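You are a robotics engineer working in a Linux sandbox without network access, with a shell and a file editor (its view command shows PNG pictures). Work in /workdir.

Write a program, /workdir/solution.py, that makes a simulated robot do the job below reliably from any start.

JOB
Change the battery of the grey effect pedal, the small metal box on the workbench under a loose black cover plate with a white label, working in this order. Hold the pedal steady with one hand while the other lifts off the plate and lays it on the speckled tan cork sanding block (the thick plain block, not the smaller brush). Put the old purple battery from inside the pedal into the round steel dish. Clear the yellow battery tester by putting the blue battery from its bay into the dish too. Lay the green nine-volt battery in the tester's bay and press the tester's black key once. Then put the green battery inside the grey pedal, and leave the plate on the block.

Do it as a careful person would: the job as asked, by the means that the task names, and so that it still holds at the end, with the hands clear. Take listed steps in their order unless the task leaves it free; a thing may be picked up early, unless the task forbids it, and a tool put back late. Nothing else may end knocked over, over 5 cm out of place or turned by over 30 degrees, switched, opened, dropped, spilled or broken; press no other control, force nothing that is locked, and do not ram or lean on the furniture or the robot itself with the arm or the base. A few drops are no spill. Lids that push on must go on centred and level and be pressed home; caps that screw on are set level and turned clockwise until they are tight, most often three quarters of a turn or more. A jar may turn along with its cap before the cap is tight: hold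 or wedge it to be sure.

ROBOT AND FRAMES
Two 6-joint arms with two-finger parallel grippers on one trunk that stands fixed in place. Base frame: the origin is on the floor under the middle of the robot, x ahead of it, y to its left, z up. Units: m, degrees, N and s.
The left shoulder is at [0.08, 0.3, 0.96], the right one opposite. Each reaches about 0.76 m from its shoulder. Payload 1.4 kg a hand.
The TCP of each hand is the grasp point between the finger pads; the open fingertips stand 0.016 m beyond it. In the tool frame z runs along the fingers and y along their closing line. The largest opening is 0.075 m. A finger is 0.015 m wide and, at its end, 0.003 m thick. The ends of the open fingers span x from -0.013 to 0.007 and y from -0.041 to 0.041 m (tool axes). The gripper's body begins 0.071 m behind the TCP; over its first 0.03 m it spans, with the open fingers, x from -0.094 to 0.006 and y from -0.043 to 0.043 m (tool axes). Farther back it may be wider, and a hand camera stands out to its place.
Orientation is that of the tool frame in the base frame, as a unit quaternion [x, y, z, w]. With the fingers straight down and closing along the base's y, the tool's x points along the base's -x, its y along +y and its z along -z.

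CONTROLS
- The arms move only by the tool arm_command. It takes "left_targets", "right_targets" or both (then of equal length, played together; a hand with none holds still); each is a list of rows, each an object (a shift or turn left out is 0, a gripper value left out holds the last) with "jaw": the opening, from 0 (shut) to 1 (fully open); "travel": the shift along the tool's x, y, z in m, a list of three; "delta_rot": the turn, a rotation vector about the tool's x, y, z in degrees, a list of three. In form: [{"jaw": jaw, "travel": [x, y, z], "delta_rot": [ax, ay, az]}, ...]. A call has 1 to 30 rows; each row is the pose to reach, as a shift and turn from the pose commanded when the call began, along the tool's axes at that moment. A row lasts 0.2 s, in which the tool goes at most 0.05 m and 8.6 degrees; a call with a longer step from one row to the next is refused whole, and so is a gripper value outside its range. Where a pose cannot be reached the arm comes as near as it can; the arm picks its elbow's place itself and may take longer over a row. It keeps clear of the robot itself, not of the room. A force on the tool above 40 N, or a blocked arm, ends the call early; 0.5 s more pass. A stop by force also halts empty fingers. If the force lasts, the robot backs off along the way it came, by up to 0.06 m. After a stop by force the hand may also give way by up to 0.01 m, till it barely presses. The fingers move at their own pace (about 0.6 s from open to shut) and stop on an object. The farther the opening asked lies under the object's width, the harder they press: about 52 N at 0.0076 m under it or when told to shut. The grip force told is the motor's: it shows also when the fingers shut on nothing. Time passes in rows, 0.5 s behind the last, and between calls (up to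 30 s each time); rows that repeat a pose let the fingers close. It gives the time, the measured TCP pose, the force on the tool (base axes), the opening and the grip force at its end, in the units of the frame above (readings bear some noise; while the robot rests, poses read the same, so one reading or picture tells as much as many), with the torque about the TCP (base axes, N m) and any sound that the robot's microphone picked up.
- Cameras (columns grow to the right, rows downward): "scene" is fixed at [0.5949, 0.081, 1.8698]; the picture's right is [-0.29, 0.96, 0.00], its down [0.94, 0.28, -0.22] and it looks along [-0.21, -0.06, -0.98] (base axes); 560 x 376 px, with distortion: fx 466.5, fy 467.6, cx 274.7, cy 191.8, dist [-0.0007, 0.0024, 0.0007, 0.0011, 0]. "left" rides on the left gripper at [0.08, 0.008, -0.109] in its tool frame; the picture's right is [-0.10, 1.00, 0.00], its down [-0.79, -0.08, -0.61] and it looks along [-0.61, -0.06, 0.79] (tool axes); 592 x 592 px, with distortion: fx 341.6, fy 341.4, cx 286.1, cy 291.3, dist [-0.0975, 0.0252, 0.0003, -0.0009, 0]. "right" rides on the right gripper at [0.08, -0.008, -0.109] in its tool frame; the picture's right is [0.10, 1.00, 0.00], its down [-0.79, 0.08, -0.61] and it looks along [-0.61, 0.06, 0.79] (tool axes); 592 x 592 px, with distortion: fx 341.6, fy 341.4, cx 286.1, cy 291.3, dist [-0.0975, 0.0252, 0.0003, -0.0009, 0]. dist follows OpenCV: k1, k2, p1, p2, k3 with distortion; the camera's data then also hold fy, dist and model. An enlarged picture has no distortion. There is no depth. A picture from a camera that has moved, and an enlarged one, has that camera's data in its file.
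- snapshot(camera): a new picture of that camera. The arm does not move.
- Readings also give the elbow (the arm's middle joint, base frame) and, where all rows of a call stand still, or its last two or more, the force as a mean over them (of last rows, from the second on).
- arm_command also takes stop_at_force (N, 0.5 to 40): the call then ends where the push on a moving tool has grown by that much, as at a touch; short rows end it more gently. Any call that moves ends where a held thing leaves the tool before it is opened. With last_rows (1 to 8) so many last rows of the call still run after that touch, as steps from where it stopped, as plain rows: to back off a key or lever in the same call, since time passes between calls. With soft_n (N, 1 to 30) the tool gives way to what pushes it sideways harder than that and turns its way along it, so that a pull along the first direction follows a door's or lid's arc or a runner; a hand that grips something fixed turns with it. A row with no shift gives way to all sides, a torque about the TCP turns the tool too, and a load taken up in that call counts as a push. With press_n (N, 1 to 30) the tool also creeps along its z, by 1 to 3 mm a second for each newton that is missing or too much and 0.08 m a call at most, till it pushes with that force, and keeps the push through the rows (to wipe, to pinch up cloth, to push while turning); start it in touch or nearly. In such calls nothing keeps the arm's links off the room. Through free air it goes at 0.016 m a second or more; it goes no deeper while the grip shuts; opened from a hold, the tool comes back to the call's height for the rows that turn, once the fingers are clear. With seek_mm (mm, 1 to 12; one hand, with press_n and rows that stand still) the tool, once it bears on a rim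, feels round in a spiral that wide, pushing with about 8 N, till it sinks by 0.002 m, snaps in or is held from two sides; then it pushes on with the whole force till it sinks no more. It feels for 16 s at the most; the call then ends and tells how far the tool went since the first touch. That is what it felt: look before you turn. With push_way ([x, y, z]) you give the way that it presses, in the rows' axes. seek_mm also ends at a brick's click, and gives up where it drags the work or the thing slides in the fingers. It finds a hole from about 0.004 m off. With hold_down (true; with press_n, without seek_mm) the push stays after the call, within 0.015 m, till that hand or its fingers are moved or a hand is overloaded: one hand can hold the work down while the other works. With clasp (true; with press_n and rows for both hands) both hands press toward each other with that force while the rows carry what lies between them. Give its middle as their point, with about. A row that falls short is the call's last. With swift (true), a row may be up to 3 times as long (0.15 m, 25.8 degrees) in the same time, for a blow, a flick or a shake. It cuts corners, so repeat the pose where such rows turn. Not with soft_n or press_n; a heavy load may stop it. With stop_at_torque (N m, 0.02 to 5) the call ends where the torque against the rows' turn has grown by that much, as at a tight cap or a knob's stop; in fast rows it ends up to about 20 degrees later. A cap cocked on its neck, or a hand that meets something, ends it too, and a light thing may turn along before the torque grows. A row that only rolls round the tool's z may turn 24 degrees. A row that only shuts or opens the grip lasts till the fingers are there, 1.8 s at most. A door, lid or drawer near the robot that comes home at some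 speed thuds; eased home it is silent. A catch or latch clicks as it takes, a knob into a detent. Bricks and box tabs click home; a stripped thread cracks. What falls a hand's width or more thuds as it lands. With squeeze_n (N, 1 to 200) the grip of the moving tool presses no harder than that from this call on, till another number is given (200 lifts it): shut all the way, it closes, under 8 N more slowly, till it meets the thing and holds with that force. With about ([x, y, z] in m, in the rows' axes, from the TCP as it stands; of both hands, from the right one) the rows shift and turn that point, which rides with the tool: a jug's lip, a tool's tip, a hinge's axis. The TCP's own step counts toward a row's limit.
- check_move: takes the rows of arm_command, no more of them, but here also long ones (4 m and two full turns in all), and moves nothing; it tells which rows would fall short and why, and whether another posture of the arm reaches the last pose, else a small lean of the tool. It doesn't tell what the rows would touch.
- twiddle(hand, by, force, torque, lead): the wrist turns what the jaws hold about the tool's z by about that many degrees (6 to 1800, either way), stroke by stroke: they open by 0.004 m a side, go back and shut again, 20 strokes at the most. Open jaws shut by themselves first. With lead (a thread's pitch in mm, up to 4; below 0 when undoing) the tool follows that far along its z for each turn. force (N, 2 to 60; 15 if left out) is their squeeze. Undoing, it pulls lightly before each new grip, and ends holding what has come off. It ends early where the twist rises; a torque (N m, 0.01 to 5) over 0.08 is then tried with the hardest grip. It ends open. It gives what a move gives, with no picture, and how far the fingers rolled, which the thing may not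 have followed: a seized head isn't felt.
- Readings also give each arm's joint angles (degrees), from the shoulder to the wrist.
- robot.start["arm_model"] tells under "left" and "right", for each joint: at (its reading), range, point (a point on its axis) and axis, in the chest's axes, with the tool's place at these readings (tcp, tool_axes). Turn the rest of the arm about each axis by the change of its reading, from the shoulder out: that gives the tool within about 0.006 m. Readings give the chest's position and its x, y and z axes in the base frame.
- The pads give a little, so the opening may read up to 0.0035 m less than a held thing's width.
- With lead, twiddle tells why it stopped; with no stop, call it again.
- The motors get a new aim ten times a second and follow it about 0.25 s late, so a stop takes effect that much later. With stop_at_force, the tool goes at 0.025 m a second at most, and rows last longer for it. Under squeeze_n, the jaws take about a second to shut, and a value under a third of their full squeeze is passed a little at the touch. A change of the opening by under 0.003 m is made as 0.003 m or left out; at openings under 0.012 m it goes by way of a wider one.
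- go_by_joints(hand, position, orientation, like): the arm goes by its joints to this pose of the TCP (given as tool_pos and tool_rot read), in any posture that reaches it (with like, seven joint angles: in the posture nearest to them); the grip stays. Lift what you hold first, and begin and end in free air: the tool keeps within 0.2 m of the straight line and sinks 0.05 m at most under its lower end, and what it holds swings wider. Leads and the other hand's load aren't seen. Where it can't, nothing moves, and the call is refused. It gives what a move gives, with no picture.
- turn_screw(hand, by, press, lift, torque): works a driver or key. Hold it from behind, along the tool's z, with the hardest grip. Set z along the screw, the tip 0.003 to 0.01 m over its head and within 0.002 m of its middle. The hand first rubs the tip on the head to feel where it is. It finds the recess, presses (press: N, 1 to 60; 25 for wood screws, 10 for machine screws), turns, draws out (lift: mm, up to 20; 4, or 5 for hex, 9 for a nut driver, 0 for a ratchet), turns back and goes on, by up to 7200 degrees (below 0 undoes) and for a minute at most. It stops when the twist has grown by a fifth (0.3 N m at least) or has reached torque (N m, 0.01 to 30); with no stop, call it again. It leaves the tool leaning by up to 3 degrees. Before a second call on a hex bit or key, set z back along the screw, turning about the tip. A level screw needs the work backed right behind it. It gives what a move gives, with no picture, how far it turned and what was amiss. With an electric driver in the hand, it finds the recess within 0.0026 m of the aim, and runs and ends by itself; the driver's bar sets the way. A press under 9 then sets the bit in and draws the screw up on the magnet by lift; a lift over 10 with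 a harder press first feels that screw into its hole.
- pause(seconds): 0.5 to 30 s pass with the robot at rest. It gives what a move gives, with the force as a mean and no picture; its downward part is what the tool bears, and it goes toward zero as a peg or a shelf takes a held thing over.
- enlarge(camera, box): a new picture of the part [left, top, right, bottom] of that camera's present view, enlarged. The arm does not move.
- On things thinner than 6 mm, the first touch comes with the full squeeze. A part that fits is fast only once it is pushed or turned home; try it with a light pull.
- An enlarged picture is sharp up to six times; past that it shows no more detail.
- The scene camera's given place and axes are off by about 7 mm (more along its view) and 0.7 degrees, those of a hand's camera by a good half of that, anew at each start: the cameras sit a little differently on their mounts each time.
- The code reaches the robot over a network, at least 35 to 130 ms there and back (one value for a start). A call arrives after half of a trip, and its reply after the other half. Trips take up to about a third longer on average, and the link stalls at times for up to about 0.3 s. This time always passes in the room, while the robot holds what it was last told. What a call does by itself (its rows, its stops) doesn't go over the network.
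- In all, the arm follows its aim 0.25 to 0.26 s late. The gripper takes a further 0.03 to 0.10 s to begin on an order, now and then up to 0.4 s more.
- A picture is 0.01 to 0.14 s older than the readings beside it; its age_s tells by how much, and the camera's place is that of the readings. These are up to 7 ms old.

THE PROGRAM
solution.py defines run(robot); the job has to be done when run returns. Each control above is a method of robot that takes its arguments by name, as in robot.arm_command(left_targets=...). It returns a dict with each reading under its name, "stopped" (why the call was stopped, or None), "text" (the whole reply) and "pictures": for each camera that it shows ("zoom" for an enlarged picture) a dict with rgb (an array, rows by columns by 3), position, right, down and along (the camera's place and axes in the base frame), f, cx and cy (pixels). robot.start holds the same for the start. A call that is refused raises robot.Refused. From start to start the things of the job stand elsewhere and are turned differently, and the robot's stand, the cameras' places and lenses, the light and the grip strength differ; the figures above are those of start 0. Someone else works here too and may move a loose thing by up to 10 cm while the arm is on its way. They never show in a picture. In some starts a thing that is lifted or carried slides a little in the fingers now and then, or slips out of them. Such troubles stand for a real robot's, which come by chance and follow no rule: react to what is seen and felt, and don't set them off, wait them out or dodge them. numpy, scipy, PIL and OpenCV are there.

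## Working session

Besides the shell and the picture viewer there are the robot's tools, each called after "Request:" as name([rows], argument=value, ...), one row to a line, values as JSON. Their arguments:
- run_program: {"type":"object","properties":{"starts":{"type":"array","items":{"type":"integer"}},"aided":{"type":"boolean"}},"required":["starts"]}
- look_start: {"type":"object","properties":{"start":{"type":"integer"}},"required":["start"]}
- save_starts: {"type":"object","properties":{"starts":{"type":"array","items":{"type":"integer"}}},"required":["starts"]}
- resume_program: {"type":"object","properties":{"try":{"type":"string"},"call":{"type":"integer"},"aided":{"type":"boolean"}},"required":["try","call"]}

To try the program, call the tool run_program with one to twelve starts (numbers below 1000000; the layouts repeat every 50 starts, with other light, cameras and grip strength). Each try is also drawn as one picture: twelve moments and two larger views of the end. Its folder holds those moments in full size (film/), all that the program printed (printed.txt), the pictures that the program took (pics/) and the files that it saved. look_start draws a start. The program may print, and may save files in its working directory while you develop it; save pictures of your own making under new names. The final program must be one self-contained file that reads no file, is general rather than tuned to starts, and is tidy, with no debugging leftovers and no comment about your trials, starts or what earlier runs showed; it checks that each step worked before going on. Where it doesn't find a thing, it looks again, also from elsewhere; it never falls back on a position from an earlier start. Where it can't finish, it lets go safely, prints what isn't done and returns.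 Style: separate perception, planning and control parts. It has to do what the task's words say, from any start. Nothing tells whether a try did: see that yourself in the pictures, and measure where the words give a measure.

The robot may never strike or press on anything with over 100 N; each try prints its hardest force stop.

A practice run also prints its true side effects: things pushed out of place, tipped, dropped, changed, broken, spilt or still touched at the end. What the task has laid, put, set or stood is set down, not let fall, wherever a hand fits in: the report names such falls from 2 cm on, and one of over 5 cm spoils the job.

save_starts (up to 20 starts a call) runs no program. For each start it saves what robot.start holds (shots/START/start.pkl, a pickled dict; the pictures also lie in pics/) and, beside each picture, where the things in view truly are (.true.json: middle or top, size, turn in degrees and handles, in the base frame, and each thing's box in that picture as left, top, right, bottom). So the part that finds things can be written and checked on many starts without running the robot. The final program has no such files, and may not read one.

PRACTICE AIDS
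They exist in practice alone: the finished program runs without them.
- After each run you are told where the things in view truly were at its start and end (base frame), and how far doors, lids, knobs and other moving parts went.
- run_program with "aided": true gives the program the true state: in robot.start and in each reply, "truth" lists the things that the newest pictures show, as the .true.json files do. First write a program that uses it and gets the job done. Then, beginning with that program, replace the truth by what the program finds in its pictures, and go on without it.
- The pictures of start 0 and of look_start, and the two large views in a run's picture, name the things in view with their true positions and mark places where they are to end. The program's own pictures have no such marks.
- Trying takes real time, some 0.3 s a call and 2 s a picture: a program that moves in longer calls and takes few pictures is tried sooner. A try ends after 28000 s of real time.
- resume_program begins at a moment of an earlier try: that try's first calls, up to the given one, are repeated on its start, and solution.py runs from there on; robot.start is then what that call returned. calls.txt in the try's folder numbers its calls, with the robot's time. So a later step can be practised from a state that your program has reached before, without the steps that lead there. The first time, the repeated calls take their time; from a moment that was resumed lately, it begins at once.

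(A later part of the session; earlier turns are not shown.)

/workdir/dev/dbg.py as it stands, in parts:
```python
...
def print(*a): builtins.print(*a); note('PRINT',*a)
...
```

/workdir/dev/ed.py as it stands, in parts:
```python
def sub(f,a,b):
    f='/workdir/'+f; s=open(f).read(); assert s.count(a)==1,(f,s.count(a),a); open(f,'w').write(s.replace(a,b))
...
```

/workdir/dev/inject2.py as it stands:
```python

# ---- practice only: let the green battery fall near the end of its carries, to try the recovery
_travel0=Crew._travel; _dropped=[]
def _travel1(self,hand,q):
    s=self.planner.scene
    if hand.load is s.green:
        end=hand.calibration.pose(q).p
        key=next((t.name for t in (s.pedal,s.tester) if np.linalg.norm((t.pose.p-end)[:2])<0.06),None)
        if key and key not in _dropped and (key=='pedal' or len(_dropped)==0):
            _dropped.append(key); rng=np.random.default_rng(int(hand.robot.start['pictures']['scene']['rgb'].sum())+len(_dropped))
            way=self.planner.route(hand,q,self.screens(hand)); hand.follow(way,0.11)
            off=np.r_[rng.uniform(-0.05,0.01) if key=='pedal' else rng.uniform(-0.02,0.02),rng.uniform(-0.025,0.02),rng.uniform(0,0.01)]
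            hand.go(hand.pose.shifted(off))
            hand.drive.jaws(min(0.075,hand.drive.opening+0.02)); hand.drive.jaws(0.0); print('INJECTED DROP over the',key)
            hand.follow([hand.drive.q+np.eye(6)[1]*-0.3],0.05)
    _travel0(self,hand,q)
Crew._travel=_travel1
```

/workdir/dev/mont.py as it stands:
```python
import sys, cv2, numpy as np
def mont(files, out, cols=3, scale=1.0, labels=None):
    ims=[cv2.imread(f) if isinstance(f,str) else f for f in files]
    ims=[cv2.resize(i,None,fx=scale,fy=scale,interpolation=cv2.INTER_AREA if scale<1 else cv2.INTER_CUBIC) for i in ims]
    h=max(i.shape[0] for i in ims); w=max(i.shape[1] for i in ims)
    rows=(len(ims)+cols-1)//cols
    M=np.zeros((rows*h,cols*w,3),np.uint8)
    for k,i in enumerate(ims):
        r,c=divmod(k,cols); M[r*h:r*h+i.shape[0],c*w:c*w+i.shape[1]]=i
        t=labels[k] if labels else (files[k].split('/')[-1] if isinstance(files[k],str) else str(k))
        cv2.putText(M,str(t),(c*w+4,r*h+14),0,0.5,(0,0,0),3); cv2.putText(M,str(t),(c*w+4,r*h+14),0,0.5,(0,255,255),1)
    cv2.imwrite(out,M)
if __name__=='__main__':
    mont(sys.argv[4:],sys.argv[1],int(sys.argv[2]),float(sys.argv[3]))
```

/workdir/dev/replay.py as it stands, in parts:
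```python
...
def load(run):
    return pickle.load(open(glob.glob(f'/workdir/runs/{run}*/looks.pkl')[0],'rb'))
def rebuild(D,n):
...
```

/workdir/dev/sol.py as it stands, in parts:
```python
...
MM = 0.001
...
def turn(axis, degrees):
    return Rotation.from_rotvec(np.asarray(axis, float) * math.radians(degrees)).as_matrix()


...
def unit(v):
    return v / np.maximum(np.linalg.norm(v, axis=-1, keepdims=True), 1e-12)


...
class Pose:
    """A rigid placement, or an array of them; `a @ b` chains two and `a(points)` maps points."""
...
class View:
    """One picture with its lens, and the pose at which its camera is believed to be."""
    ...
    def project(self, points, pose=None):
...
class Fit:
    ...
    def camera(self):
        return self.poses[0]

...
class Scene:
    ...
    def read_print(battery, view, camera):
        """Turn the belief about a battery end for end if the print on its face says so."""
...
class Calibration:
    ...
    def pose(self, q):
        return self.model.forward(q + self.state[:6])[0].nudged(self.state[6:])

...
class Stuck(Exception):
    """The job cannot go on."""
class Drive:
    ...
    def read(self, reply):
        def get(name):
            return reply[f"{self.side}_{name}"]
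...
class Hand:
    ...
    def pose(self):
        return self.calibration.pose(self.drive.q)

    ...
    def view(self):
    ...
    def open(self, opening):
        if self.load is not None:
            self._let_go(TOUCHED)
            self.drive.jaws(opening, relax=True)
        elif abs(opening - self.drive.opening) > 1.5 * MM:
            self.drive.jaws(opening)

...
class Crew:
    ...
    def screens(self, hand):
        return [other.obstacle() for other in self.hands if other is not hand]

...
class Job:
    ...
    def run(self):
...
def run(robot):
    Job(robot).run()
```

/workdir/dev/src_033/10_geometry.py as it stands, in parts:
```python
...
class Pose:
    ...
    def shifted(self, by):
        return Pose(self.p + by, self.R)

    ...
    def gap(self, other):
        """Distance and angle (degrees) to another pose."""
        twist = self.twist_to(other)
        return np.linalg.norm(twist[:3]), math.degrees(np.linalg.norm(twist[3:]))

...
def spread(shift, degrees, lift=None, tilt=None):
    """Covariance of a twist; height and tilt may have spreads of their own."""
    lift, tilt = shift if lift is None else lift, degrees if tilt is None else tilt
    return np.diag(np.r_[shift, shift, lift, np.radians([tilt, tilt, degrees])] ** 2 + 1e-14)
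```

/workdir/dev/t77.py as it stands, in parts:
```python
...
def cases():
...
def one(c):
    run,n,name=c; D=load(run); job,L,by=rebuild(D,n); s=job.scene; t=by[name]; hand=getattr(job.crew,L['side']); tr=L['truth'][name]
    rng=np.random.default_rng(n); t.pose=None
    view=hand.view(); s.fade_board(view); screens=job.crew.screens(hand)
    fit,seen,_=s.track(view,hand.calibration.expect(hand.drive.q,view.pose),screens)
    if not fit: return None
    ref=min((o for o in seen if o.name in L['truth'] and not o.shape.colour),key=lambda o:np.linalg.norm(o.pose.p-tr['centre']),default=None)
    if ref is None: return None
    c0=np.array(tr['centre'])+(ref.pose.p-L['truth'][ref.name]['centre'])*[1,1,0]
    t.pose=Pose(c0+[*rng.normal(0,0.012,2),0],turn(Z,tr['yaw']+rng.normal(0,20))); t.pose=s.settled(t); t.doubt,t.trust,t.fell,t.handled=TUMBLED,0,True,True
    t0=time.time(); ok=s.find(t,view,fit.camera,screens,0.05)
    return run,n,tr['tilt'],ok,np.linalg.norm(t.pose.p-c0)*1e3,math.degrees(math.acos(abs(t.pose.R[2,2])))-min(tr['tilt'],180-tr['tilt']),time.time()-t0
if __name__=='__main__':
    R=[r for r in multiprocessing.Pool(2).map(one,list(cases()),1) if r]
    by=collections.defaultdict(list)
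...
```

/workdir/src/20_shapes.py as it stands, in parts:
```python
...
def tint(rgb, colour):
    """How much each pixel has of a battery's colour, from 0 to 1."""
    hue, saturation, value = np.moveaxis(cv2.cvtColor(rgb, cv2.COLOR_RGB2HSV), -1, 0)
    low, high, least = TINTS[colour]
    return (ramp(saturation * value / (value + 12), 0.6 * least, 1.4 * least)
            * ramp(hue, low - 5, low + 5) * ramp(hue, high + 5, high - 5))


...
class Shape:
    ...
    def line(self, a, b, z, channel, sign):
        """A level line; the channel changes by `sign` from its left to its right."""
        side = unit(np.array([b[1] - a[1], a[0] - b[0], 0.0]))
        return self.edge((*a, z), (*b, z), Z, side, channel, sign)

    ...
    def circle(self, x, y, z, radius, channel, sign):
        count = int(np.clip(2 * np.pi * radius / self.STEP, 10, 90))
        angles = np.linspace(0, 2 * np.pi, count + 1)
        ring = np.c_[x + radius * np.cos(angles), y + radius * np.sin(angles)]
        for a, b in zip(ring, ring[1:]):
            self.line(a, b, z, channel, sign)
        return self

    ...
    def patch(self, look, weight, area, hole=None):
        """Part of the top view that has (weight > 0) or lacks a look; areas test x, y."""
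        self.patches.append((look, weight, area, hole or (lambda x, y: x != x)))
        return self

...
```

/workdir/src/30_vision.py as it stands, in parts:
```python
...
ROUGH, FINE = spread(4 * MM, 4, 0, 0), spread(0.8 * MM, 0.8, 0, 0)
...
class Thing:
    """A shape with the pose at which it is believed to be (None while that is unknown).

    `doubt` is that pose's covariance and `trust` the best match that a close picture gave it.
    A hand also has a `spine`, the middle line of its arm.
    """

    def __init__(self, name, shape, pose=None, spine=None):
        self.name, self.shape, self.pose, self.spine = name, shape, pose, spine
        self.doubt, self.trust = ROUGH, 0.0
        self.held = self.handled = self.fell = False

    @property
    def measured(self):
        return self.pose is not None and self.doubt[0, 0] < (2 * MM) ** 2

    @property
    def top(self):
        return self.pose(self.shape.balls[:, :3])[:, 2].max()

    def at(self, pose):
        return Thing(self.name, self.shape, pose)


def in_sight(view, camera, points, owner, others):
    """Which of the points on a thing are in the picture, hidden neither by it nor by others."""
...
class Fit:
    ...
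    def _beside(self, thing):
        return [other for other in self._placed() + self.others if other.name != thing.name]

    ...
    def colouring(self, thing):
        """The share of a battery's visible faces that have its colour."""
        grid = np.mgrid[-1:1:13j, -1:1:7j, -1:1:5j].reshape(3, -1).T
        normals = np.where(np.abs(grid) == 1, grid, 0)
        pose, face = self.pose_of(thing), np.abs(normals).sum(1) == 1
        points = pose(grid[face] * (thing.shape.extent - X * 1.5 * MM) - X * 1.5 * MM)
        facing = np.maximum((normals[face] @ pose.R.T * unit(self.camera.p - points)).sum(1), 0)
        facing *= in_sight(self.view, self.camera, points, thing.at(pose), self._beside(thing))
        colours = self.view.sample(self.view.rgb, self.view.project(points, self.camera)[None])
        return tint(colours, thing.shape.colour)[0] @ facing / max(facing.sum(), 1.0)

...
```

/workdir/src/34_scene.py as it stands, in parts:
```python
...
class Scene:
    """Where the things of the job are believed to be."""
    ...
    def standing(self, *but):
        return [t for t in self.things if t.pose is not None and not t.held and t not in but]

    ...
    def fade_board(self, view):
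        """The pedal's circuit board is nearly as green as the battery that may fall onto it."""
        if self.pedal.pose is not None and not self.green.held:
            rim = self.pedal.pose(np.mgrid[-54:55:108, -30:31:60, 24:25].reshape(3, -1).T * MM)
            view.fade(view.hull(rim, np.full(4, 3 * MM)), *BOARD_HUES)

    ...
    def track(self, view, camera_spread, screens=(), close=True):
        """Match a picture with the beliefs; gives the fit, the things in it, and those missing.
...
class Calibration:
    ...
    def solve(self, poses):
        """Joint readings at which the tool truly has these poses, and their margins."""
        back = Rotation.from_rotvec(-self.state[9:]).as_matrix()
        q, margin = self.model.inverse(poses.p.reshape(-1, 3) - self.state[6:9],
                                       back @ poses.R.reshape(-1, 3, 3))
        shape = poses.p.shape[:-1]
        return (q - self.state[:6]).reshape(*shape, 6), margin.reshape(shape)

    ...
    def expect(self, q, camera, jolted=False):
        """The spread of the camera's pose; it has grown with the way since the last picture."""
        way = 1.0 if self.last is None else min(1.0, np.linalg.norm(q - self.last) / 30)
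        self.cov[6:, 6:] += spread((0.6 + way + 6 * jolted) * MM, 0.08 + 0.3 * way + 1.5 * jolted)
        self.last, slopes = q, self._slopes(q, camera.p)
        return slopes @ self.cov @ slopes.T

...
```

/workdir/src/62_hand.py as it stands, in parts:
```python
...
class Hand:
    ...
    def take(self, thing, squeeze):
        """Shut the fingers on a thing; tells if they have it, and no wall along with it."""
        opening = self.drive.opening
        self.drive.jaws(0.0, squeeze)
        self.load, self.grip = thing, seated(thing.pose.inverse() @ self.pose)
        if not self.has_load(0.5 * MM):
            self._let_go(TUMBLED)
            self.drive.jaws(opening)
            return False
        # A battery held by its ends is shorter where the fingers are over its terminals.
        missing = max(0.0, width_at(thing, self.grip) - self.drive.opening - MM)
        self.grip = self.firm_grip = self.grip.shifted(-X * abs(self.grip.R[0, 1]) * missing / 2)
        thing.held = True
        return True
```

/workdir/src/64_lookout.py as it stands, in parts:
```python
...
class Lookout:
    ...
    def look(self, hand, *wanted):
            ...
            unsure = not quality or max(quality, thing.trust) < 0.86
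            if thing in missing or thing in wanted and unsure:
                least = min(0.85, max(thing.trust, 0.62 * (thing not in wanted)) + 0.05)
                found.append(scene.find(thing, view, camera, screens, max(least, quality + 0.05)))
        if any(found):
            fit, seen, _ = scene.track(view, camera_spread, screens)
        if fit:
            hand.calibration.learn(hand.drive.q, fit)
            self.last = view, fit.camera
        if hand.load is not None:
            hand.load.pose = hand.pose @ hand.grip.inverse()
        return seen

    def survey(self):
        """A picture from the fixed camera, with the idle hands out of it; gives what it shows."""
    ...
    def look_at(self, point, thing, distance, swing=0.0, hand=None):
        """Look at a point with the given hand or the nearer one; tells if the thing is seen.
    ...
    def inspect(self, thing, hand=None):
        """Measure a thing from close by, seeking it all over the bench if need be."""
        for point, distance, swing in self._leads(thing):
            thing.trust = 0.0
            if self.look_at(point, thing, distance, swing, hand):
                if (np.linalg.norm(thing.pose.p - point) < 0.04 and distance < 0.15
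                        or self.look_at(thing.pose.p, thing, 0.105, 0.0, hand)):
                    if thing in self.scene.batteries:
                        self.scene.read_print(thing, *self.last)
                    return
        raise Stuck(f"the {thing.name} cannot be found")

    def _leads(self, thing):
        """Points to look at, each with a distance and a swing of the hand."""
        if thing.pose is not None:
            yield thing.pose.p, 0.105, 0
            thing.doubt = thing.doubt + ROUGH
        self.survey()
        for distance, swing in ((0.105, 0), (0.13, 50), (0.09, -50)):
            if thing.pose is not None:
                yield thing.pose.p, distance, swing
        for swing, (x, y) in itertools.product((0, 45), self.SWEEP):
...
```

```bash
cd /workdir && sed -n 20,53p src/20_shapes.py; grep -n "def battery_shape" -A24 src/20_shapes.py; sed -n '/^class Edges/,/^class Fit/p' src/30_vision.py
```

```text
    """Where a tan surface is rough in all directions, as cork is and wood grain is not."""
    shade, bends = np.log(rgb[..., 2] + 20), []
    for step in ((2, 0), (0, 2), (1, 1), (1, -1)):
        beside = np.roll(shade, step, (0, 1)) + np.roll(shade, np.negative(step), (0, 1))
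        bends.append(cv2.GaussianBlur(np.abs(2 * shade - beside), (0, 0), 1.5))
    rough, tan = np.min(bends, 0), ramp(CHANNELS["warm"](rgb), 0.3, 0.6)
    usual = np.median(rough[tan >= min(0.5, tan.max())])
    mask = cv2.morphologyEx(np.float32(ramp(rough / (usual + 1e-6), 1.7, 3.0) * tan),
                            cv2.MORPH_CLOSE, np.ones((7, 7)))
    mask = cv2.erode(cv2.medianBlur(mask, 5), np.ones((3, 3)))
    return cv2.GaussianBlur(mask, (0, 0), 0.8) + 0.5 * _cork(rgb)


# Picture channels, each scaled so that a clear edge is a step of about 1.
CHANNELS = {
    "light": _light,
    "log light": lambda rgb: np.log(rgb.sum(-1) + 45),
    "cork": _cork,
    "speckle": _speckle,
    "backdrop": lambda rgb: (2 * rgb[..., 0] - rgb[..., 2]) / (0.7 * rgb.mean() + 70),
    "warm": _chroma([2.0, 0.0, -2.0]),
    "yellow": _chroma([0.0, 2.0, -2.0]),
    "green": _chroma([-1.0, 1.3, -0.3]),
    "blue": _chroma([-0.7, -0.3, 1.0]),
    "purple": _chroma([0.4, -1.8, 1.4]),
}
CHANNEL_NAMES = list(CHANNELS)

# The bench's wood (red, green, blue), and each battery's range of hue and least saturation.
WOOD = np.array([1.25, 1.0, 0.71])
TINTS = {"green": (128, 190, 0.10), "blue": (205, 237, 0.22), "purple": (243, 320, 0.15)}
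BOARD_HUES = (80, 141)


255:def battery_shape(colour):
256-    """The terminals are at the +x end, the print on the +z face."""
257-    shape = Shape(colour=colour).outline((-24, 20.9), (-12.9, 12.9), (-8.6, 8.6), 2.0, colour, -1)
258-    shape.patch(colour, 1.3, within((-23, 20), (-12, 12)))
259-    shape.patch(colour, -1.3, within((-34, 31), (-23, 23)), within((-26, 23), (-15, 15)))
260-    return shape.box((-24, 24), (-13, 13), (-8.5, 8.5)).done()
261-
262-
263-def fingers_shape(opening):
264-    """The outlines of both fingertips as the hand's camera sees them, in the tool frame."""
265-    shape = Shape()
266-    shape.STEP = 1.2
267-    for s in (1, -1):
268-        def at(x, y, z):
269-            return x, s * (opening / MM / 2 + y), z
270-        for a, b, side in ((at(6.5, 3.2, 13), at(6.5, 6.8, -12), s * Y),
271-                           (at(6.0, 0.3, 15.8), at(6.0, 2.5, 15.8), Z),
272-                           (at(5.0, 0, 16), at(-4, 0, 16), -s * Y),
273-                           (at(-6, 0, 15), at(-28, 0.5, -9), -s * Y)):
274-            shape.edge(a, b, X, side, "backdrop", 1)
275-    return shape.done()
276-
277-
278-def finger_section(z):
279-    """Back edge (x) and thickness of a finger at z along the tool, in mm."""
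class Edges:
    """The edge samples of a thing that a camera should see."""

    def __init__(self, view, camera, thing, others=()):
        rows, pose = thing.shape.rows, thing.pose
        if thing.shape.side_rows is not None and unit(camera.p - pose.p)[2] < 0.56:
            rows = thing.shape.side_rows
        points = pose(rows[:, 0:3])
        tangent, face, side = (rows[:, k:k + 3] @ pose.R.T for k in (3, 6, 9))
        sight = unit(camera.p - points)
        facing, siding = (face * sight).sum(1), (side * sight).sum(1)
        rounded = rows[:, 12] >= 0
        outward = unit(np.cross(tangent, sight))
        outward *= np.sign((outward * (face + side)).sum(1))[:, None]
        points += outward * np.maximum(rows[:, 12:13], 0)
        side = np.where(rounded[:, None], outward, side)
        keep = np.where(rounded, facing * siding < 0, facing > 0.12)
        self.possible = max(1, keep.sum())
        keep[keep] = in_sight(view, camera, points[keep], thing, others)
        self.points, self.pixels = points[keep], view.project(points[keep], camera)
        self.along = unit(view.project(self.points + tangent[keep] * 1e-4, camera) - self.pixels)
        across = view.project(self.points + side[keep] * 1e-4, camera) - self.pixels
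        self.normal = self.along[:, ::-1] * [1, -1]
        self.normal *= (np.sign((self.normal * across).sum(1)) * rows[keep, 14])[:, None]
        self.channels = rows[keep, 13].astype(int)

    def __len__(self):
        return len(self.points)

    def match(self, view, reach):
        """Offset along each normal to the likeliest edge in the picture, and its strength."""
        steps = np.arange(-math.ceil(reach) - 2.0, math.ceil(reach) + 2.5, 0.5)
        line = self.pixels[:, None] + steps[:, None] * self.normal[:, None]
        profile = np.zeros(line.shape[:2])
        for index in np.unique(self.channels):
            mine, image = self.channels == index, view.channel(CHANNEL_NAMES[index])
            profile[mine] = np.mean([view.sample(image, line[mine] + k * self.along[mine, None])
                                     for k in (-1.5, 0.0, 1.5)], 0)
        rise = profile[:, 4:] - profile[:, :-4]
        left, mid, right, steps = rise[:, :-2], rise[:, 1:-1], rise[:, 2:], steps[3:-3]
        worth = np.sqrt(np.maximum(mid, 0)) * np.exp(-0.5 * (steps / reach) ** 2)
        best = np.argmax(worth * ((mid >= left) & (mid > right)), 1)
        a, b, c = (v[np.arange(len(best)), best] for v in (left, mid, right))
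        peak = (b >= a) & (b > c)
        offset = steps[best] + 0.25 * (c - a) / np.maximum(2 * b - a - c, 1e-6) * peak
        tinted = self.channels >= CHANNEL_NAMES.index("green")
        if tinted.any():
            # In a blurred picture, colour spills from the brighter side of an edge to the darker.
            astride = offset[:, None, None] + [[-2], [2]]
            beside = self.pixels[:, None] + astride * self.normal[:, None]
            outside, inside = view.sample(view.channel("log light"), beside).T
            offset = offset + 1.5 * (inside - outside) * tinted
        return offset, np.clip((b - 0.04) / 0.16, 0, 1) * peak


class Fit:
```

```bash
cd /workdir && sed -i 's/math.acos(abs(t.pose.R\[2,2\]))/math.acos(min(1,abs(t.pose.R[2,2])))/' dev/t77.py; time OMP_NUM_THREADS=1 timeout 560 python3 dev/t77.py v
```

```text
start107 117 #212:6/0 #215:164/-57 #220:3/1 #223:- #225:-
start107 90 #237:6/-9 #239:6/0 #243:5/0 #245:5/0 #251:5/0
start113 21 #185:7/-9 #188:2/-1 #190:2/-0 #192:2/-1
start127 90 #206:0/0 #209:- #211:- #213:-
start128 89 #204:10/-10 #206:20/-5 #210:4/-57 #212:4/-43
start129 43 #149:7/2 #153:2/0 #157:12/43 #159:- #162:-
start131 130 #214:16/2 #218:14/-1 #221:38/-14 #223:38/-13
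start132 90 #158:1/0 #161:2/0 #163:5/-80
start132 48 #226:5/-1
start135 90 #205:2/0 #209:2/0 #213:3/-89 #216:6/-22 #220:2/-89 #242:1/0
start136 10 #187:5/-10 #190:17/5 #192:11/12 #194:- #196:6/3
start137 22 #158:- #161:2/68 #163:4/11 #167:3/11
start137 50 #213:2/-0 #215:2/-0 #219:43/18 #223:3/-2 #226:5/-34
start137 40 #261:8/1 #263:4/2 #267:5/-2 #270:45/18
start137 39 #272:3/44
start138 22 #153:6/-22 #156:3/0 #158:2/1 #161:3/-0
64 good 17 none 9 wrong 38 time 2.8
real	2m5.572s
user	3m51.671s
sys	0m5.340s
```

```bash
cd /workdir && python3 - <<'E'
s=open('dev/t77.py').read()
s=s.replace("    return run,n,tr['tilt']","""    im=np.uint8(np.clip(view.rgb[:,:,::-1],0,255)).copy(); im[view.covered]//=2; c=view.project(c0,fit.camera); K=2
    im=cv2.resize(im,None,fx=K,fy=K); pa=Patch(view,fit.camera,t.shape.colour,c0)
    if pa.hull is not None: cv2.polylines(im,[np.int32(pa.hull*K)],True,(0,255,255),1)
    if ok:
        px=np.int32(view.project(t.pose(Patch.CORNERS),fit.camera)*K)
        for a,b in itertools.combinations(range(8),2):
            if bin(a^b).count('1')==1: cv2.line(im,tuple(map(int,px[a])),tuple(map(int,px[b])),(0,0,255),1,cv2.LINE_AA)
    cv2.circle(im,tuple(map(int,c*K)),3,(255,0,0),-1)
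    cv2.imwrite(f'/tmp/rp/t_{run[9:]}_{n}.jpg',cv2.getRectSubPix(im,(380,380),tuple(map(float,c*K))))
    return run,n,tr['tilt']""")
s=s.replace("list(cases())","[c for c in cases() if len(sys.argv)<3 or c[0][9:] in sys.argv[2:]]")
open('dev/t77.py','w').write(s)
E
OMP_NUM_THREADS=1 timeout 560 python3 dev/t77.py; cd /tmp/rp; python3 /workdir/dev/mont.py /workdir/view/a.png 5 0.75 t_107_{212,215,223,243}.jpg t_127_209.jpg t_128_{204,206,210}.jpg t_129_{149,157,159}.jpg t_131_{214,218,221}.jpg t_135_213.jpg t_136_{187,190}.jpg t_137_{158,219,226}.jpg
```

```text
64 good 17 none 9 wrong 38 time 3.3
```

View /workdir/view/a.png

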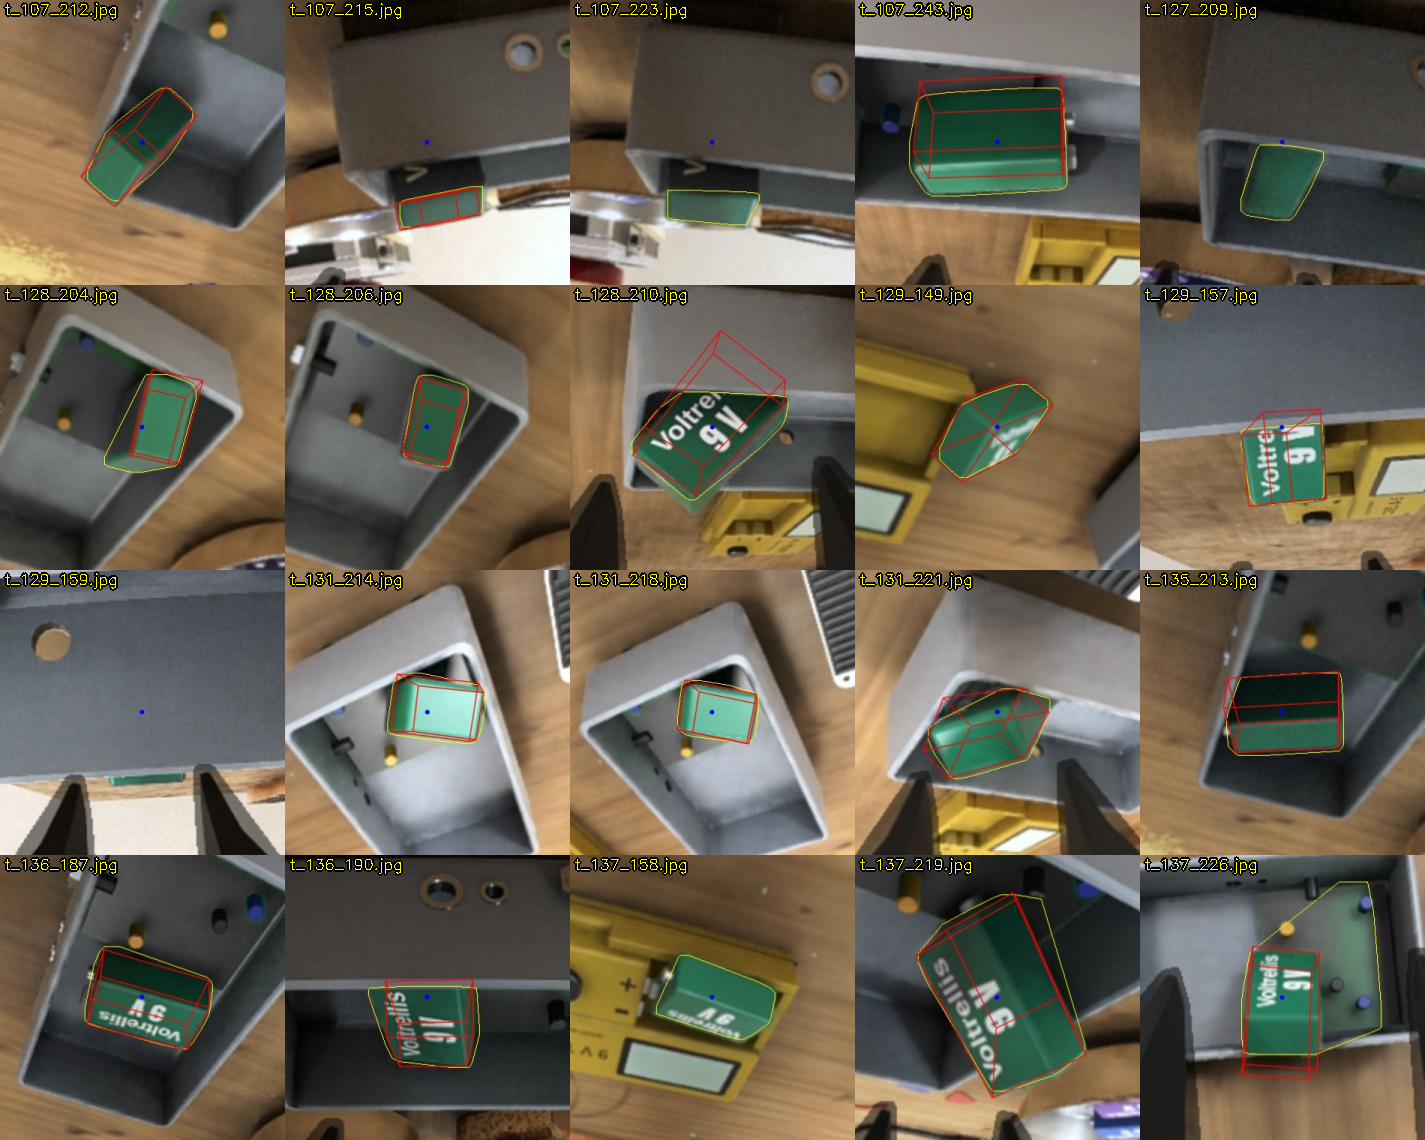

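```bash
cd /workdir && cp dev/src_036/34_scene.py dev/src_036/32_search.py src/ && cat >> src/32_search.py <<'E'
class Outlines:
    """Planes that graze a battery's patch of colour; seen from several sides they fix its pose."""

    BODY, HALF = -1.55 * MM * X, np.array([21.2, 11.7, 7.4]) * MM

    def __init__(self, battery):
        self.battery, self.planes, self.views = battery, np.zeros((0, 4)), 0

    def add(self, view, camera):
        """Take in the patch that is nearest to where the battery is believed to be."""
        point, colour = self.battery.pose.p, self.battery.shape.colour
        mask = (tint(cv2.GaussianBlur(view.rgb, (0, 0), 1.0), colour) > 0.5) & ~view.covered
        mask = cv2.morphologyEx(np.uint8(mask), cv2.MORPH_OPEN, np.ones((5, 5)))
        scale, pixel = view.focal[0] / np.linalg.norm(point - camera.p), view.project(point, camera)
        rims = [np.float32(rim) for rim in cv2.findContours(mask, cv2.RETR_EXTERNAL,
                                                            cv2.CHAIN_APPROX_NONE)[0]
                if cv2.contourArea(rim) > (0.012 * scale) ** 2]
        gaps = [np.linalg.norm(rim.mean((0, 1)) - pixel) for rim in rims]
        if min(gaps, default=np.inf) < 0.03 * scale:
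            flat = cv2.undistortPoints((rims[np.argmin(gaps)] - view.centre) / view.focal,
                                       np.eye(3), np.array(view.dist))[:, 0]
            rays = np.c_[flat, np.ones(len(flat))] @ camera.R.T
            axis = unit(rays.mean(0))
            ways = np.array([turn(axis, angle) @ unit(np.cross(axis, camera.R[:, 0]))
                             for angle in range(0, 360, 15)])
            normals = unit(ways - np.outer((rays @ ways.T / (rays @ axis)[:, None]).max(0), axis))
            self.planes = np.vstack([self.planes, np.c_[normals, normals @ camera.p]])
            self.views += 1

    def _beyond(self, p, R):
        """How far (mm) a battery at these poses reaches past each plane."""
        normals, offsets = self.planes[:, :3], self.planes[:, 3]
        reach = np.abs(normals @ R) @ self.HALF + RB * MM
        return ((p + R @ self.BODY) @ normals.T + reach - offsets) / MM

    @staticmethod
    def _slack(beyond):
        """A patch is more often too small, being partly hidden, than too large."""
        return np.where(beyond > 0, SL[0], SL[1])

    def misfit(self, p, R):
        beyond = self._beyond(p, R)
        return (self._slack(beyond) * np.log1p((beyond / self._slack(beyond)) ** 2)).mean(-1)

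    def pose(self):
        """The pose that fits best: the fittest of many attitudes, bred for some rounds."""
        random, normals = np.random.default_rng(0), self.planes[:, :3]
        R = Rotation.random(3000, random_state=0).as_matrix()
        p = np.tile(self.battery.pose.p, (len(R), 1))
        for step in (5, 3, 2, 1, 0.5):
            for k in range(5):
                beyond = self._beyond(p, R)
                weights = 1 / (1 + (beyond / self._slack(beyond) / (1 + step * (k < 2))) ** 2)
                weighted = normals.T * weights[:, None]
                p = p - MM * np.linalg.solve(weighted @ normals + 0.01 * np.eye(3),
                                             weighted @ beyond[..., None])[..., 0]
            fittest = np.argsort(self.misfit(p, R))[:100]
            best = Pose(p[fittest[0]], R[fittest[0]])
            turns = Rotation.from_rotvec(random.normal(0, step, (1000, 3)), degrees=True)
            p, R = p[fittest].repeat(10, 0), turns.as_matrix() @ R[fittest].repeat(10, 0)
        return best


RB=1.5; SL=(1.0,2.0)
E
dev/build.sh dev/dbg.py dev/inject2.py; cat > dev/t78.py <<'E'
"""Outlines from consecutive looks at a fallen battery: error against the truth."""
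import sys,os; os.environ['QUIET']='1'; sys.path.insert(0,'/workdir/dev')
from replay import *
import replay as rp,time,multiprocessing
P=builtins.print
def chains():
    out=collections.defaultdict(list)
    for d in sorted(glob.glob('/workdir/runs/03[3-9]_*')):
        try: D=pickle.load(open(d+'/looks.pkl','rb'))
        except Exception: continue
        for L in D['looks']:
            if L['kind']!='look' or 'n' not in L: continue
            for w in L['wanted']:
                tr=L['truth'].get(w)
                if 'batt' in w and tr and 6<tr.get('tilt',0)<174 and not any(h for n,_,_,h in L['things'] if n==w):
                    out[os.path.basename(d),w,tuple(np.round(tr['centre'],3)),tr['tilt']].append(L['n'])
    return [(k,v[:5]) for k,v in out.items() if len(v)>1]
def gather(c):
    (run,name,_,_),ns=c; D=load(run); views=[]
    for n in ns:
        job,L,by=rebuild(D,n); s=job.scene; t=by[name]; hand=getattr(job.crew,L['side']); tr=L['truth'][name]; t.pose=None
        view=hand.view(); s.fade_board(view)
        fit,seen,_=s.track(view,hand.calibration.expect(hand.drive.q,view.pose),job.crew.screens(hand))
        ref=min((o for o in seen if o.name in L['truth'] and not o.shape.colour),key=lambda o:np.linalg.norm(o.pose.p-tr['centre']),default=None)
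        if ref is None: continue
        view._cache={}; views.append((n,view.__dict__,(fit.camera.p,fit.camera.R),np.array(tr['centre'])+(ref.pose.p-L['truth'][ref.name]['centre'])*[1,1,0],[(o.name,o.pose.p,o.pose.R) for o in s.standing()]))
    return run,name,tr,views
if __name__=='__main__':
    if not os.path.exists('/tmp/chains.pkl'): pickle.dump(multiprocessing.Pool(2).map(gather,chains(),1),open('/tmp/chains.pkl','wb'))
    C=pickle.load(open('/tmp/chains.pkl','rb'))
    for a in sys.argv[1:] or ['']:
        exec(a,rp.__dict__); E=[]
        for run,name,tr,views in C:
            s=Scene(); t=next(t for t in s.things if t.name==name); O=rp.Outlines(t); o=[]
            for n,vd,cam,c0,others in views:
                v=View.__new__(View); v.__dict__=vd; t.pose=Pose(c0+[0.005,-0.005,0.004]); O.add(v,Pose(*cam))
                if not O.views: continue
                t0=time.time(); b=O.pose(); tilt=math.degrees(math.acos(min(1,abs(b.R[2,2]))))-min(tr['tilt'],180-tr['tilt'])
                o.append(f"#{n}:{np.linalg.norm(b.p-c0)*1e3:.1f}/{tilt:.0f}/m{O.misfit(b.p,b.R):.2f}")
                if O.views>1: E.append(np.linalg.norm(b.p-c0)<3*MM and abs(tilt)<7)
            if not a: P(run[9:],tr['tilt'],*o,(b.p-c0)*1e3)
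        P(a,sum(E),'of',len(E),'%.1fs'%(time.time()-t0))
E
rm -f /tmp/chains.pkl; time OMP_NUM_THREADS=1 timeout 560 python3 dev/t78.py
```

```text
107 117 #212:19.3/-2/m0.11 #215:2.8/2/m1.76 #220:1.4/1/m1.29 #223:1.6/1/m1.74 #225:2.3/1/m2.08 [ 1.5  0.4 -1.7]
107 90 #237:7.1/-4/m0.18 #239:3.3/-8/m0.43 #243:1.5/-1/m0.42 #245:1.6/-1/m0.39 #251:3.3/-1/m0.37 [-3.2  0.4  0.9]
113 21 #185:14.3/7/m0.06 #188:3.2/14/m0.32 #190:4.8/13/m0.27 #192:6.1/12/m0.22 [ 3.5  2.3 -4.4]
127 90 #206:5.4/-3/m0.08 #209:3.4/-6/m1.32 #211:3.0/-5/m1.76 #213:2.6/-5/m1.76 [0.9 2.4 0.3]
128 89 #204:2.3/-3/m0.21 #206:4.1/-3/m0.54 #210:2.8/-3/m1.04 #212:2.4/-3/m1.27 [ 1.   2.2 -0.3]
129 43 #149:29.6/-2/m0.09 #153:2.8/6/m0.36 #157:2.1/6/m1.17 #159:1.8/6/m1.17 #162:1.7/5/m1.17 [ 0.1  0.5 -1.7]
131 130 #214:7.5/2/m0.07 #218:6.9/1/m0.10 #221:3.8/2/m0.61 #223:3.7/1/m0.83 [-2.1  1.8  2.4]
132 90 #158:37.7/-37/m0.07 #161:7.0/-45/m0.35 #163:6.8/-45/m0.35 [ 6.7  0.2 -1.3]
135 90 #205:68.9/-51/m0.10 #209:4.6/-5/m1.20 #213:4.2/-6/m0.87 #216:4.1/-7/m1.17 #220:1.3/-7/m1.02 [0.3 0.5 1.2]
136 10 #187:2.3/-0/m0.06 #190:3.8/0/m1.03 #192:9.1/16/m1.17 #194:9.0/16/m1.17 #196:9.3/15/m1.40 [-0.9  0.5  9.2]
137 22 #158:20.9/3/m0.14 #161:6.2/11/m0.47 #163:6.1/13/m0.41 #167:7.2/13/m0.37 [ 5.1  3.3 -3.9]
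137 50 #213:4.3/0/m0.11 #215:3.4/1/m0.12 #219:1.2/2/m0.44 #223:3.0/2/m0.42 #226:1.0/3/m1.29 [-0.5  0.6  0.5]
137 40 #261:5.6/-1/m0.11 #263:2.9/0/m0.50 #267:3.0/1/m0.44 #270:2.9/1/m0.51 [-1.   1.   2.6]
138 22 #153:16.9/8/m0.06 #156:7.1/11/m0.31 #158:7.0/10/m0.31 #161:6.8/10/m0.26 [ 4.5  3.5 -3.8]
 19 of 47 0.2s
real	0m42.829s
user	1m8.974s
sys	0m1.796s
```

```bash
cd /workdir && sed -n '/^def in_sight/,/^class Edges/p' src/30_vision.py && cat > /tmp/e.py <<'E'
import sys; sys.path.insert(0,'/workdir/dev')
from ed import *
f='src/32_search.py'
sub(f,'np.zeros((0, 4))','np.zeros((0, 5))')
sub(f,'def add(self, view, camera):','def add(self, view, camera, others):')
sub(f,'''            normals = unit(ways - np.outer((rays @ ways.T / (rays @ axis)[:, None]).max(0), axis))
            self.planes = np.vstack([self.planes, np.c_[normals, normals @ camera.p]])
''','''            rays /= (rays @ axis)[:, None]
            rays = rays[(rays @ ways.T).argmax(0)]
            normals = unit(ways - np.outer((rays * ways).sum(1), axis))
            beside = camera.p + rays * ((point - camera.p) @ axis + DD * MM) + normals * OUT * MM
            clear = in_sight(view, camera, beside, None, others)
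            self.planes = np.vstack([self.planes, np.c_[normals, normals @ camera.p, clear]])
''')
sub(f,'''        return ((p + R @ self.BODY) @ normals.T + reach - offsets) / MM
''','''        beyond = ((p + R @ self.BODY) @ normals.T + reach - offsets) / MM
        return np.where(self.planes[:, 4], beyond, np.minimum(beyond, 0))
''')
sub(f,'''                weighted = normals.T * weights[:, None]''','''                weighted = normals.T * (weights * (beyond != 0))[:, None]''')
sub(f,'RB=1.5;','RB=1.5; DD=0; OUT=2.5;')
sub('dev/t78.py','O.add(v,Pose(*cam))','O.add(v,Pose(*cam),[next(t for t in s.things if t.name==nm).at(Pose(p,R)) for nm,p,R in others])')
sub('dev/t78.py','t.pose=Pose(c0+[0.005,-0.005,0.004])','t.pose=b if O.views>1 else Pose(c0+[0.005,-0.005,0.004])')
E
python3 /tmp/e.py
```

```text
def in_sight(view, camera, points, owner, others):
    """Which of the points on a thing are in the picture, hidden neither by it nor by others."""
    keep = view.shows(view.project(points, camera)) & (camera.local(points)[:, 2] > 0.03)
    ends = points + unit(camera.p - points) * 2.5 * MM
    for thing in (owner, *others):
        if keep.any():
            local, swell = thing.pose.local, -1.2 * MM if thing is owner else 0.5 * MM
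            keep[keep] = ~thing.shape.blocks(local(camera.p), local(ends[keep]), swell)
    return keep


class Edges:
```

```bash
cd /workdir && sed -i 's/clear = in_sight(view, camera, beside, None, others)/clear = in_sight(view, camera, beside, others)/' src/32_search.py && python3 - <<'E'
import sys; sys.path.insert(0,'/workdir/dev')
from ed import *
sub('src/30_vision.py','''def in_sight(view, camera, points, owner, others):
    """Which of the points on a thing are in the picture, hidden neither by it nor by others."""''','''def in_sight(view, camera, points, others, owner=None):
    """Which points are in the picture, hidden neither by the thing they are on nor by others."""''')
sub('src/30_vision.py','for thing in (owner, *others):','for thing in filter(None, (owner, *others)):')
sub('src/30_vision.py','points[keep], thing, others)','points[keep], others, thing)')
sub('src/30_vision.py','points, thing.at(pose), self._beside(thing))','points, self._beside(thing), thing.at(pose))')
E
grep -n in_sight src/*; dev/build.sh dev/dbg.py dev/inject2.py; OMP_NUM_THREADS=1 timeout 560 python3 dev/t78.py "" "DD=5" "DD=10" "DD=5;OUT=1.5" "OUT=2.5;RB=2" "RB=1" "RB=1.5;SL=(1,1)" "SL=(0.6,1.2)" "SL=(2,2)"
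```

```text
src/30_vision.py:125:def in_sight(view, camera, points, others, owner=None):
src/30_vision.py:154:        keep[keep] = in_sight(view, camera, points[keep], others, thing)
src/30_vision.py:237:        facing *= in_sight(self.view, self.camera, points, self._beside(thing), thing.at(pose))
src/32_search.py:109:            clear = in_sight(view, camera, beside, others)
107 117 #212:19.7/-5/m0.05 #215:2.8/1/m1.76 #220:2.7/-0/m1.27 #223:1.7/-0/m1.73 #225:2.2/-1/m2.07 [ 1.4  0.  -1.7]
107 90 #237:1.3/-1/m0.00 #239:7.0/-1/m0.10 #243:1.1/-2/m0.11 #245:1.3/-1/m0.12 #251:1.2/-2/m0.11 [-0.2  1.1  0.5]
113 21 #185:13.6/5/m0.05 #188:1.6/16/m0.23 #190:4.1/13/m0.20 #192:4.5/13/m0.17 [ 2.5  2.  -3.1]
127 90 #206:4.8/-3/m0.07 #209:3.2/-6/m0.15 #211:0.9/-4/m0.26 #213:2.3/-4/m0.25 [0.8 2.2 0.2]
128 89 #204:2.0/-4/m0.18 #206:2.4/-3/m0.47 #210:2.7/-4/m0.53 #212:3.5/-4/m0.52 [ 1.1  3.1 -1.3]
129 43 #149:30.0/-2/m0.09 #153:1.2/6/m0.26 #157:1.8/6/m0.29 #159:2.2/5/m0.29 #162:1.8/5/m0.29 [-0.4 -1.6  0.5]
131 130 #214:15.6/2/m0.01 #218:9.2/1/m0.06 #221:3.8/3/m0.11 #223:3.8/4/m0.10 [-2.4  2.1  2. ]
132 90 #158:42.0/-37/m0.07 #161:6.2/-27/m0.25 #163:6.8/-27/m0.24 [ 6.1  0.  -3. ]
135 90 #205:78.2/-49/m0.02 #209:4.0/-4/m0.06 #213:3.5/-3/m0.06 #216:3.6/-1/m0.20 #220:0.8/-0/m0.20 [0.5 0.2 0.7]
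136 10 #187:2.3/-0/m0.06 #190:3.4/1/m0.11 #192:2.0/-0/m0.09 #194:3.3/-0/m1.10 #196:2.8/-1/m0.97 [-0.9 -1.   2.4]
137 22 #158:21.4/4/m0.08 #161:5.2/8/m0.27 #163:5.1/9/m0.24 #167:6.2/9/m0.21 [ 4.4  2.4 -3.7]
137 50 #213:4.3/0/m0.11 #215:3.4/1/m0.12 #219:2.1/2/m0.44 #223:0.8/2/m0.42 #226:0.9/3/m1.29 [-0.5  0.6  0.4]
137 40 #261:7.1/-2/m0.08 #263:4.2/-1/m0.11 #267:0.6/1/m0.18 #270:3.0/1/m0.28 [-1.   1.4  2.5]
138 22 #153:16.7/8/m0.05 #156:7.3/9/m0.28 #158:7.0/8/m0.25 #161:6.8/7/m0.20 [ 4.1  3.4 -4.2]
 22 of 47 0.2s
DD=5 22 of 47 0.2s
DD=10 24 of 47 0.2s
DD=5;OUT=1.5 18 of 47 0.2s
OUT=2.5;RB=2 22 of 47 0.3s
RB=1 19 of 47 0.3s
RB=1.5;SL=(1,1) 19 of 47 0.3s
SL=(0.6,1.2) 23 of 47 0.2s
SL=(2,2) 23 of 47 0.2s
```

```bash
cd /workdir && python3 - <<'E'
s=open('dev/t78.py').read()
s=s.replace('''                o.append(f"#{n}:''','''                bp=Pose(*dict(next(l for l in load(run)['looks'] if l.get('n')==n)['after'])[name]); bt=math.degrees(math.acos(min(1,abs(bp.R[2,2]))))-min(tr['tilt'],180-tr['tilt'])
                if O.views>1: B.append((round(float(O.misfit(bp.p,bp.R)-O.misfit(b.p,b.R)),2),round(np.linalg.norm(bp.p-c0)*1e3),round(bt)))
                o.append(f"#{n}:''').replace("E=[]","E=[]; B=[]")
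s+="        P(*[f'{a}:{b}/{c}' for a,b,c in sorted(B)])\n"
open('dev/t78.py','w').write(s)
E
OMP_NUM_THREADS=1 timeout 560 python3 dev/t78.py "DD=10"; grep -n "twins" src/20_shapes.py
```

```text
DD=10 24 of 47 0.2s
0.06:1/0 0.07:0/0 0.07:1/-1 0.07:1/0 0.09:0/0 0.09:1/0 0.16:1/0 0.32:2/2 0.4:1/2 0.4:1/2 0.42:1/-1 0.45:2/0 0.47:1/-1 0.5:2/0 0.55:3/0 0.58:1/-1 0.59:7/40 0.61:3/0 0.61:3/0 0.61:3/0 0.64:1/0 0.64:1/0 0.64:1/0 0.66:2/-1 0.68:2/-1 0.72:8/40 0.74:2/-1 0.74:4/-2 0.82:8/40 1.02:11/-2 1.09:11/8 1.14:4/26 1.22:17/1 1.49:13/-2 1.57:17/1 1.63:11/-2 1.71:17/1 1.82:13/-2 1.82:13/-2 1.85:29/-50 1.94:11/-2 2.19:13/40 2.25:26/-22 2.52:11/-90 2.93:26/-22 4.59:52/-27 6.91:75/-12
86:        self.twins = [Pose()] + [Pose(X * -3 * MM * bool(colour), turn(Z, 180))] * (period == 180)
```

```bash
cd /workdir && cp dev/src_036/32_search.py src/ && cat >> src/32_search.py <<'E'
class Outlines:
    """Planes that graze a fallen battery's patch of colour, gathered from several pictures.

    In a single picture, a battery that leans can pass for one in quite another attitude.
    """

    BODY, HALF, ROUNDING = -1.55 * MM * X, np.array([21.2, 11.7, 7.4]) * MM, 1.5 * MM

    def __init__(self, battery):
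        self.battery, self.last, self.planes = battery, battery.pose, np.zeros((0, 5))

    def judge(self, view, camera, others):
        """Add a picture, and mend a belief that the planes contradict; tells if it has the patch."""
        battery, rays = self.battery, self._rim(view, camera)
        if rays is None:
            return False
        axis = unit(rays.mean(0))
        across = unit(np.cross(axis, camera.R[:, 0]))
        ways = np.array([turn(axis, angle) @ across for angle in range(0, 360, 15)])
        rays = rays / (rays @ axis)[:, None]
        rays = rays[(rays @ ways.T).argmax(0)]
        normals = unit(ways - np.outer((rays * ways).sum(1), axis))
        beside = camera.p + rays * ((self.last.p - camera.p) @ axis + 10 * MM) + normals * 2.5 * MM
        clear = in_sight(view, camera, beside, others)
        self.planes = np.vstack([self.planes, np.c_[normals, normals @ camera.p, clear]])
        if len(self.planes) > len(ways):
            best = self._best()
            if self._misfit(battery.pose) > self._misfit(best) + 0.8:
                alike = [best @ twin @ Pose(R=turn(X, side))
                         for twin in battery.shape.twins for side in (0, 180)]
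                battery.pose = min(alike, key=lambda pose: pose.gap(self.last)[1])
            battery.doubt, self.last = spread(1.5 * MM, 2, MM, 2), battery.pose
        return True

    def _rim(self, view, camera):
        """The lines of sight round the patch where the battery was last seen, or None."""
        colour = tint(cv2.GaussianBlur(view.rgb, (0, 0), 1.0), self.battery.shape.colour)
        mask = cv2.morphologyEx(np.uint8((colour > 0.5) & ~view.covered), cv2.MORPH_OPEN,
                                np.ones((5, 5)))
        scale = view.focal[0] / np.linalg.norm(self.last.p - camera.p)
        rims = [rim for rim in cv2.findContours(mask, cv2.RETR_EXTERNAL, cv2.CHAIN_APPROX_NONE)[0]
                if cv2.contourArea(rim) > (0.012 * scale) ** 2]
        gaps = [np.linalg.norm(rim.mean((0, 1)) - view.project(self.last.p, camera)) for rim in rims]
        if min(gaps, default=np.inf) > 0.03 * scale:
            return None
        flat = cv2.undistortPoints((rims[np.argmin(gaps)] - view.centre) / view.focal,
                                   np.eye(3), np.array(view.dist))[:, 0]
        return np.c_[flat, np.ones(len(flat))] @ camera.R.T

    def _beyond(self, poses):
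        """How far (mm) the battery reaches past each plane, and the slack allowed for that.

        It is free to reach past a plane where something hides the rest of it.
        """
        normals, offsets, clear = self.planes[:, :3], self.planes[:, 3], self.planes[:, 4]
        reach = np.abs(normals @ poses.R) @ self.HALF + self.ROUNDING
        beyond = ((poses.p + poses.R @ self.BODY) @ normals.T + reach - offsets) / MM
        return np.where(clear, beyond, np.minimum(beyond, 0)), np.where(beyond > 0, 1.0, 2.0)

    def _misfit(self, poses):
        beyond, slack = self._beyond(poses)
        return (slack * np.log1p((beyond / slack) ** 2)).mean(-1)

    def _best(self):
        """Slide many attitudes into place, and go on with small turns of those that fit best."""
        random, normals = np.random.default_rng(0), self.planes[:, :3]
        poses = Pose(np.tile(self.last.p, (3000, 1)), Rotation.random(3000, 0).as_matrix())
        for angle in (5, 3, 2, 1, 0.5):
            for leeway in (1 + angle, 1 + angle, 1, 1, 1):
                beyond, slack = self._beyond(poses)
                pulls = normals.T * ((beyond != 0) / (1 + (beyond / slack / leeway) ** 2))[:, None]
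                step = np.linalg.solve(pulls @ normals + 0.01 * np.eye(3), pulls @ beyond[..., None])
                poses = poses.shifted(-step[..., 0] * MM)
            best = poses[np.argsort(self._misfit(poses))[:100].repeat(10)]
            turns = Rotation.from_rotvec(random.normal(0, angle, (1000, 3)), degrees=True)
            poses = Pose(best.p, turns.as_matrix() @ best.R)
        return best[0]


E
cat > /tmp/e.py <<'E'
import sys; sys.path.insert(0,'/workdir/dev')
from ed import *
sub('src/30_vision.py','''        self.doubt, self.trust = ROUGH, 0.0
''','''        self.doubt, self.trust, self.outlines = ROUGH, 0.0, None
''')
sub('src/30_vision.py','''    A hand also has a `spine`, the middle line of its arm.
''','''    A fallen battery also has `outlines`, and a hand has a `spine`, the middle line of its arm.
''')
sub('src/64_lookout.py','''            self.last = view, fit.camera
''','''            self.last = view, fit.camera
            for thing in wanted:
                others = scene.standing(thing) + screens
                if thing.outlines and thing.outlines.judge(view, fit.camera, others):
                    seen.append(thing)
''')
sub('src/64_lookout.py','''            thing.trust = 0.0
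            if self.look_at''','''            thing.trust, thing.outlines = 0.0, None
            if self.look_at''')
sub('src/64_lookout.py','''                    if thing in self.scene.batteries:
                        self.scene.read_print(thing, *self.last)
                    return
        raise Stuck(f"the {thing.name} cannot be found")
''','''                    if thing in self.scene.batteries:
                        self._study(thing, hand)
                    return
        raise Stuck(f"the {thing.name} cannot be found")

    def _study(self, battery, hand):
        """Tell a battery's ends apart. One that fell is first looked at from two more sides."""
        if battery.fell:
            battery.outlines = Outlines(battery)
            battery.outlines.judge(*self.last, self.scene.standing(battery))
            for swing in (55, -55):
                self.look_at(battery.pose.p, battery, 0.105, swing, hand)
        self.scene.read_print(battery, *self.last)
''')
sub('src/62_hand.py','''        thing.held = True
''','''        thing.held, thing.outlines = True, None
''')
E
python3 /tmp/e.py; dev/build.sh dev/dbg.py dev/inject2.py; awk 'length>100{print FILENAME":"FNR}' src/*; sed -n 30,75p src/10_geometry.py; python3 -c "
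import scipy,inspect;print(scipy.__version__)
from scipy.spatial.transform import Rotation; print(Rotation.random(3,0).as_quat()[0], Rotation.random(3,random_state=0).as_quat()[0])"
```

```text
src/32_search.py:92
src/32_search.py:122
src/32_search.py:151

def turn(axis, degrees):
    return Rotation.from_rotvec(np.asarray(axis, float) * math.radians(degrees)).as_matrix()


def rotvec(matrix):
    return Rotation.from_matrix(matrix).as_rotvec()


def unit(v):
    return v / np.maximum(np.linalg.norm(v, axis=-1, keepdims=True), 1e-12)


def ramp(values, low, high):
    return np.clip((values - low) / (high - low), 0, 1)


def wrap(degrees, period=360.0):
    return (degrees + period / 2) % period - period / 2


def lean(yaw, pitch, roll=0.0):
    """Tool axes: fingers down, rolled sideways, swung ahead by pitch, all turned by yaw."""
    return turn(Z, yaw) @ turn(Y, -pitch) @ turn(X, roll) @ FINGERS_DOWN


class Pose:
    """A rigid placement, or an array of them; `a @ b` chains two and `a(points)` maps points."""

    def __init__(self, p=(0.0, 0.0, 0.0), R=np.eye(3)):
        self.p, self.R = np.array(p, float), np.array(R, float)

    @staticmethod
    def stack(poses):
        return Pose(np.reshape([pose.p for pose in poses], (-1, 3)),
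                    np.reshape([pose.R for pose in poses], (-1, 3, 3)))

    def __getitem__(self, index):
        return Pose(self.p[index], self.R[index])

    def __matmul__(self, other):
        return Pose(self.p + (self.R @ other.p[..., None])[..., 0], self.R @ other.R)

    def __call__(self, points):
        return np.asarray(points, float) @ self.R.T + self.p

1.16.1
[0.57996866 0.13155995 0.32178034 0.73673994] [0.57996866 0.13155995 0.32178034 0.73673994]
```

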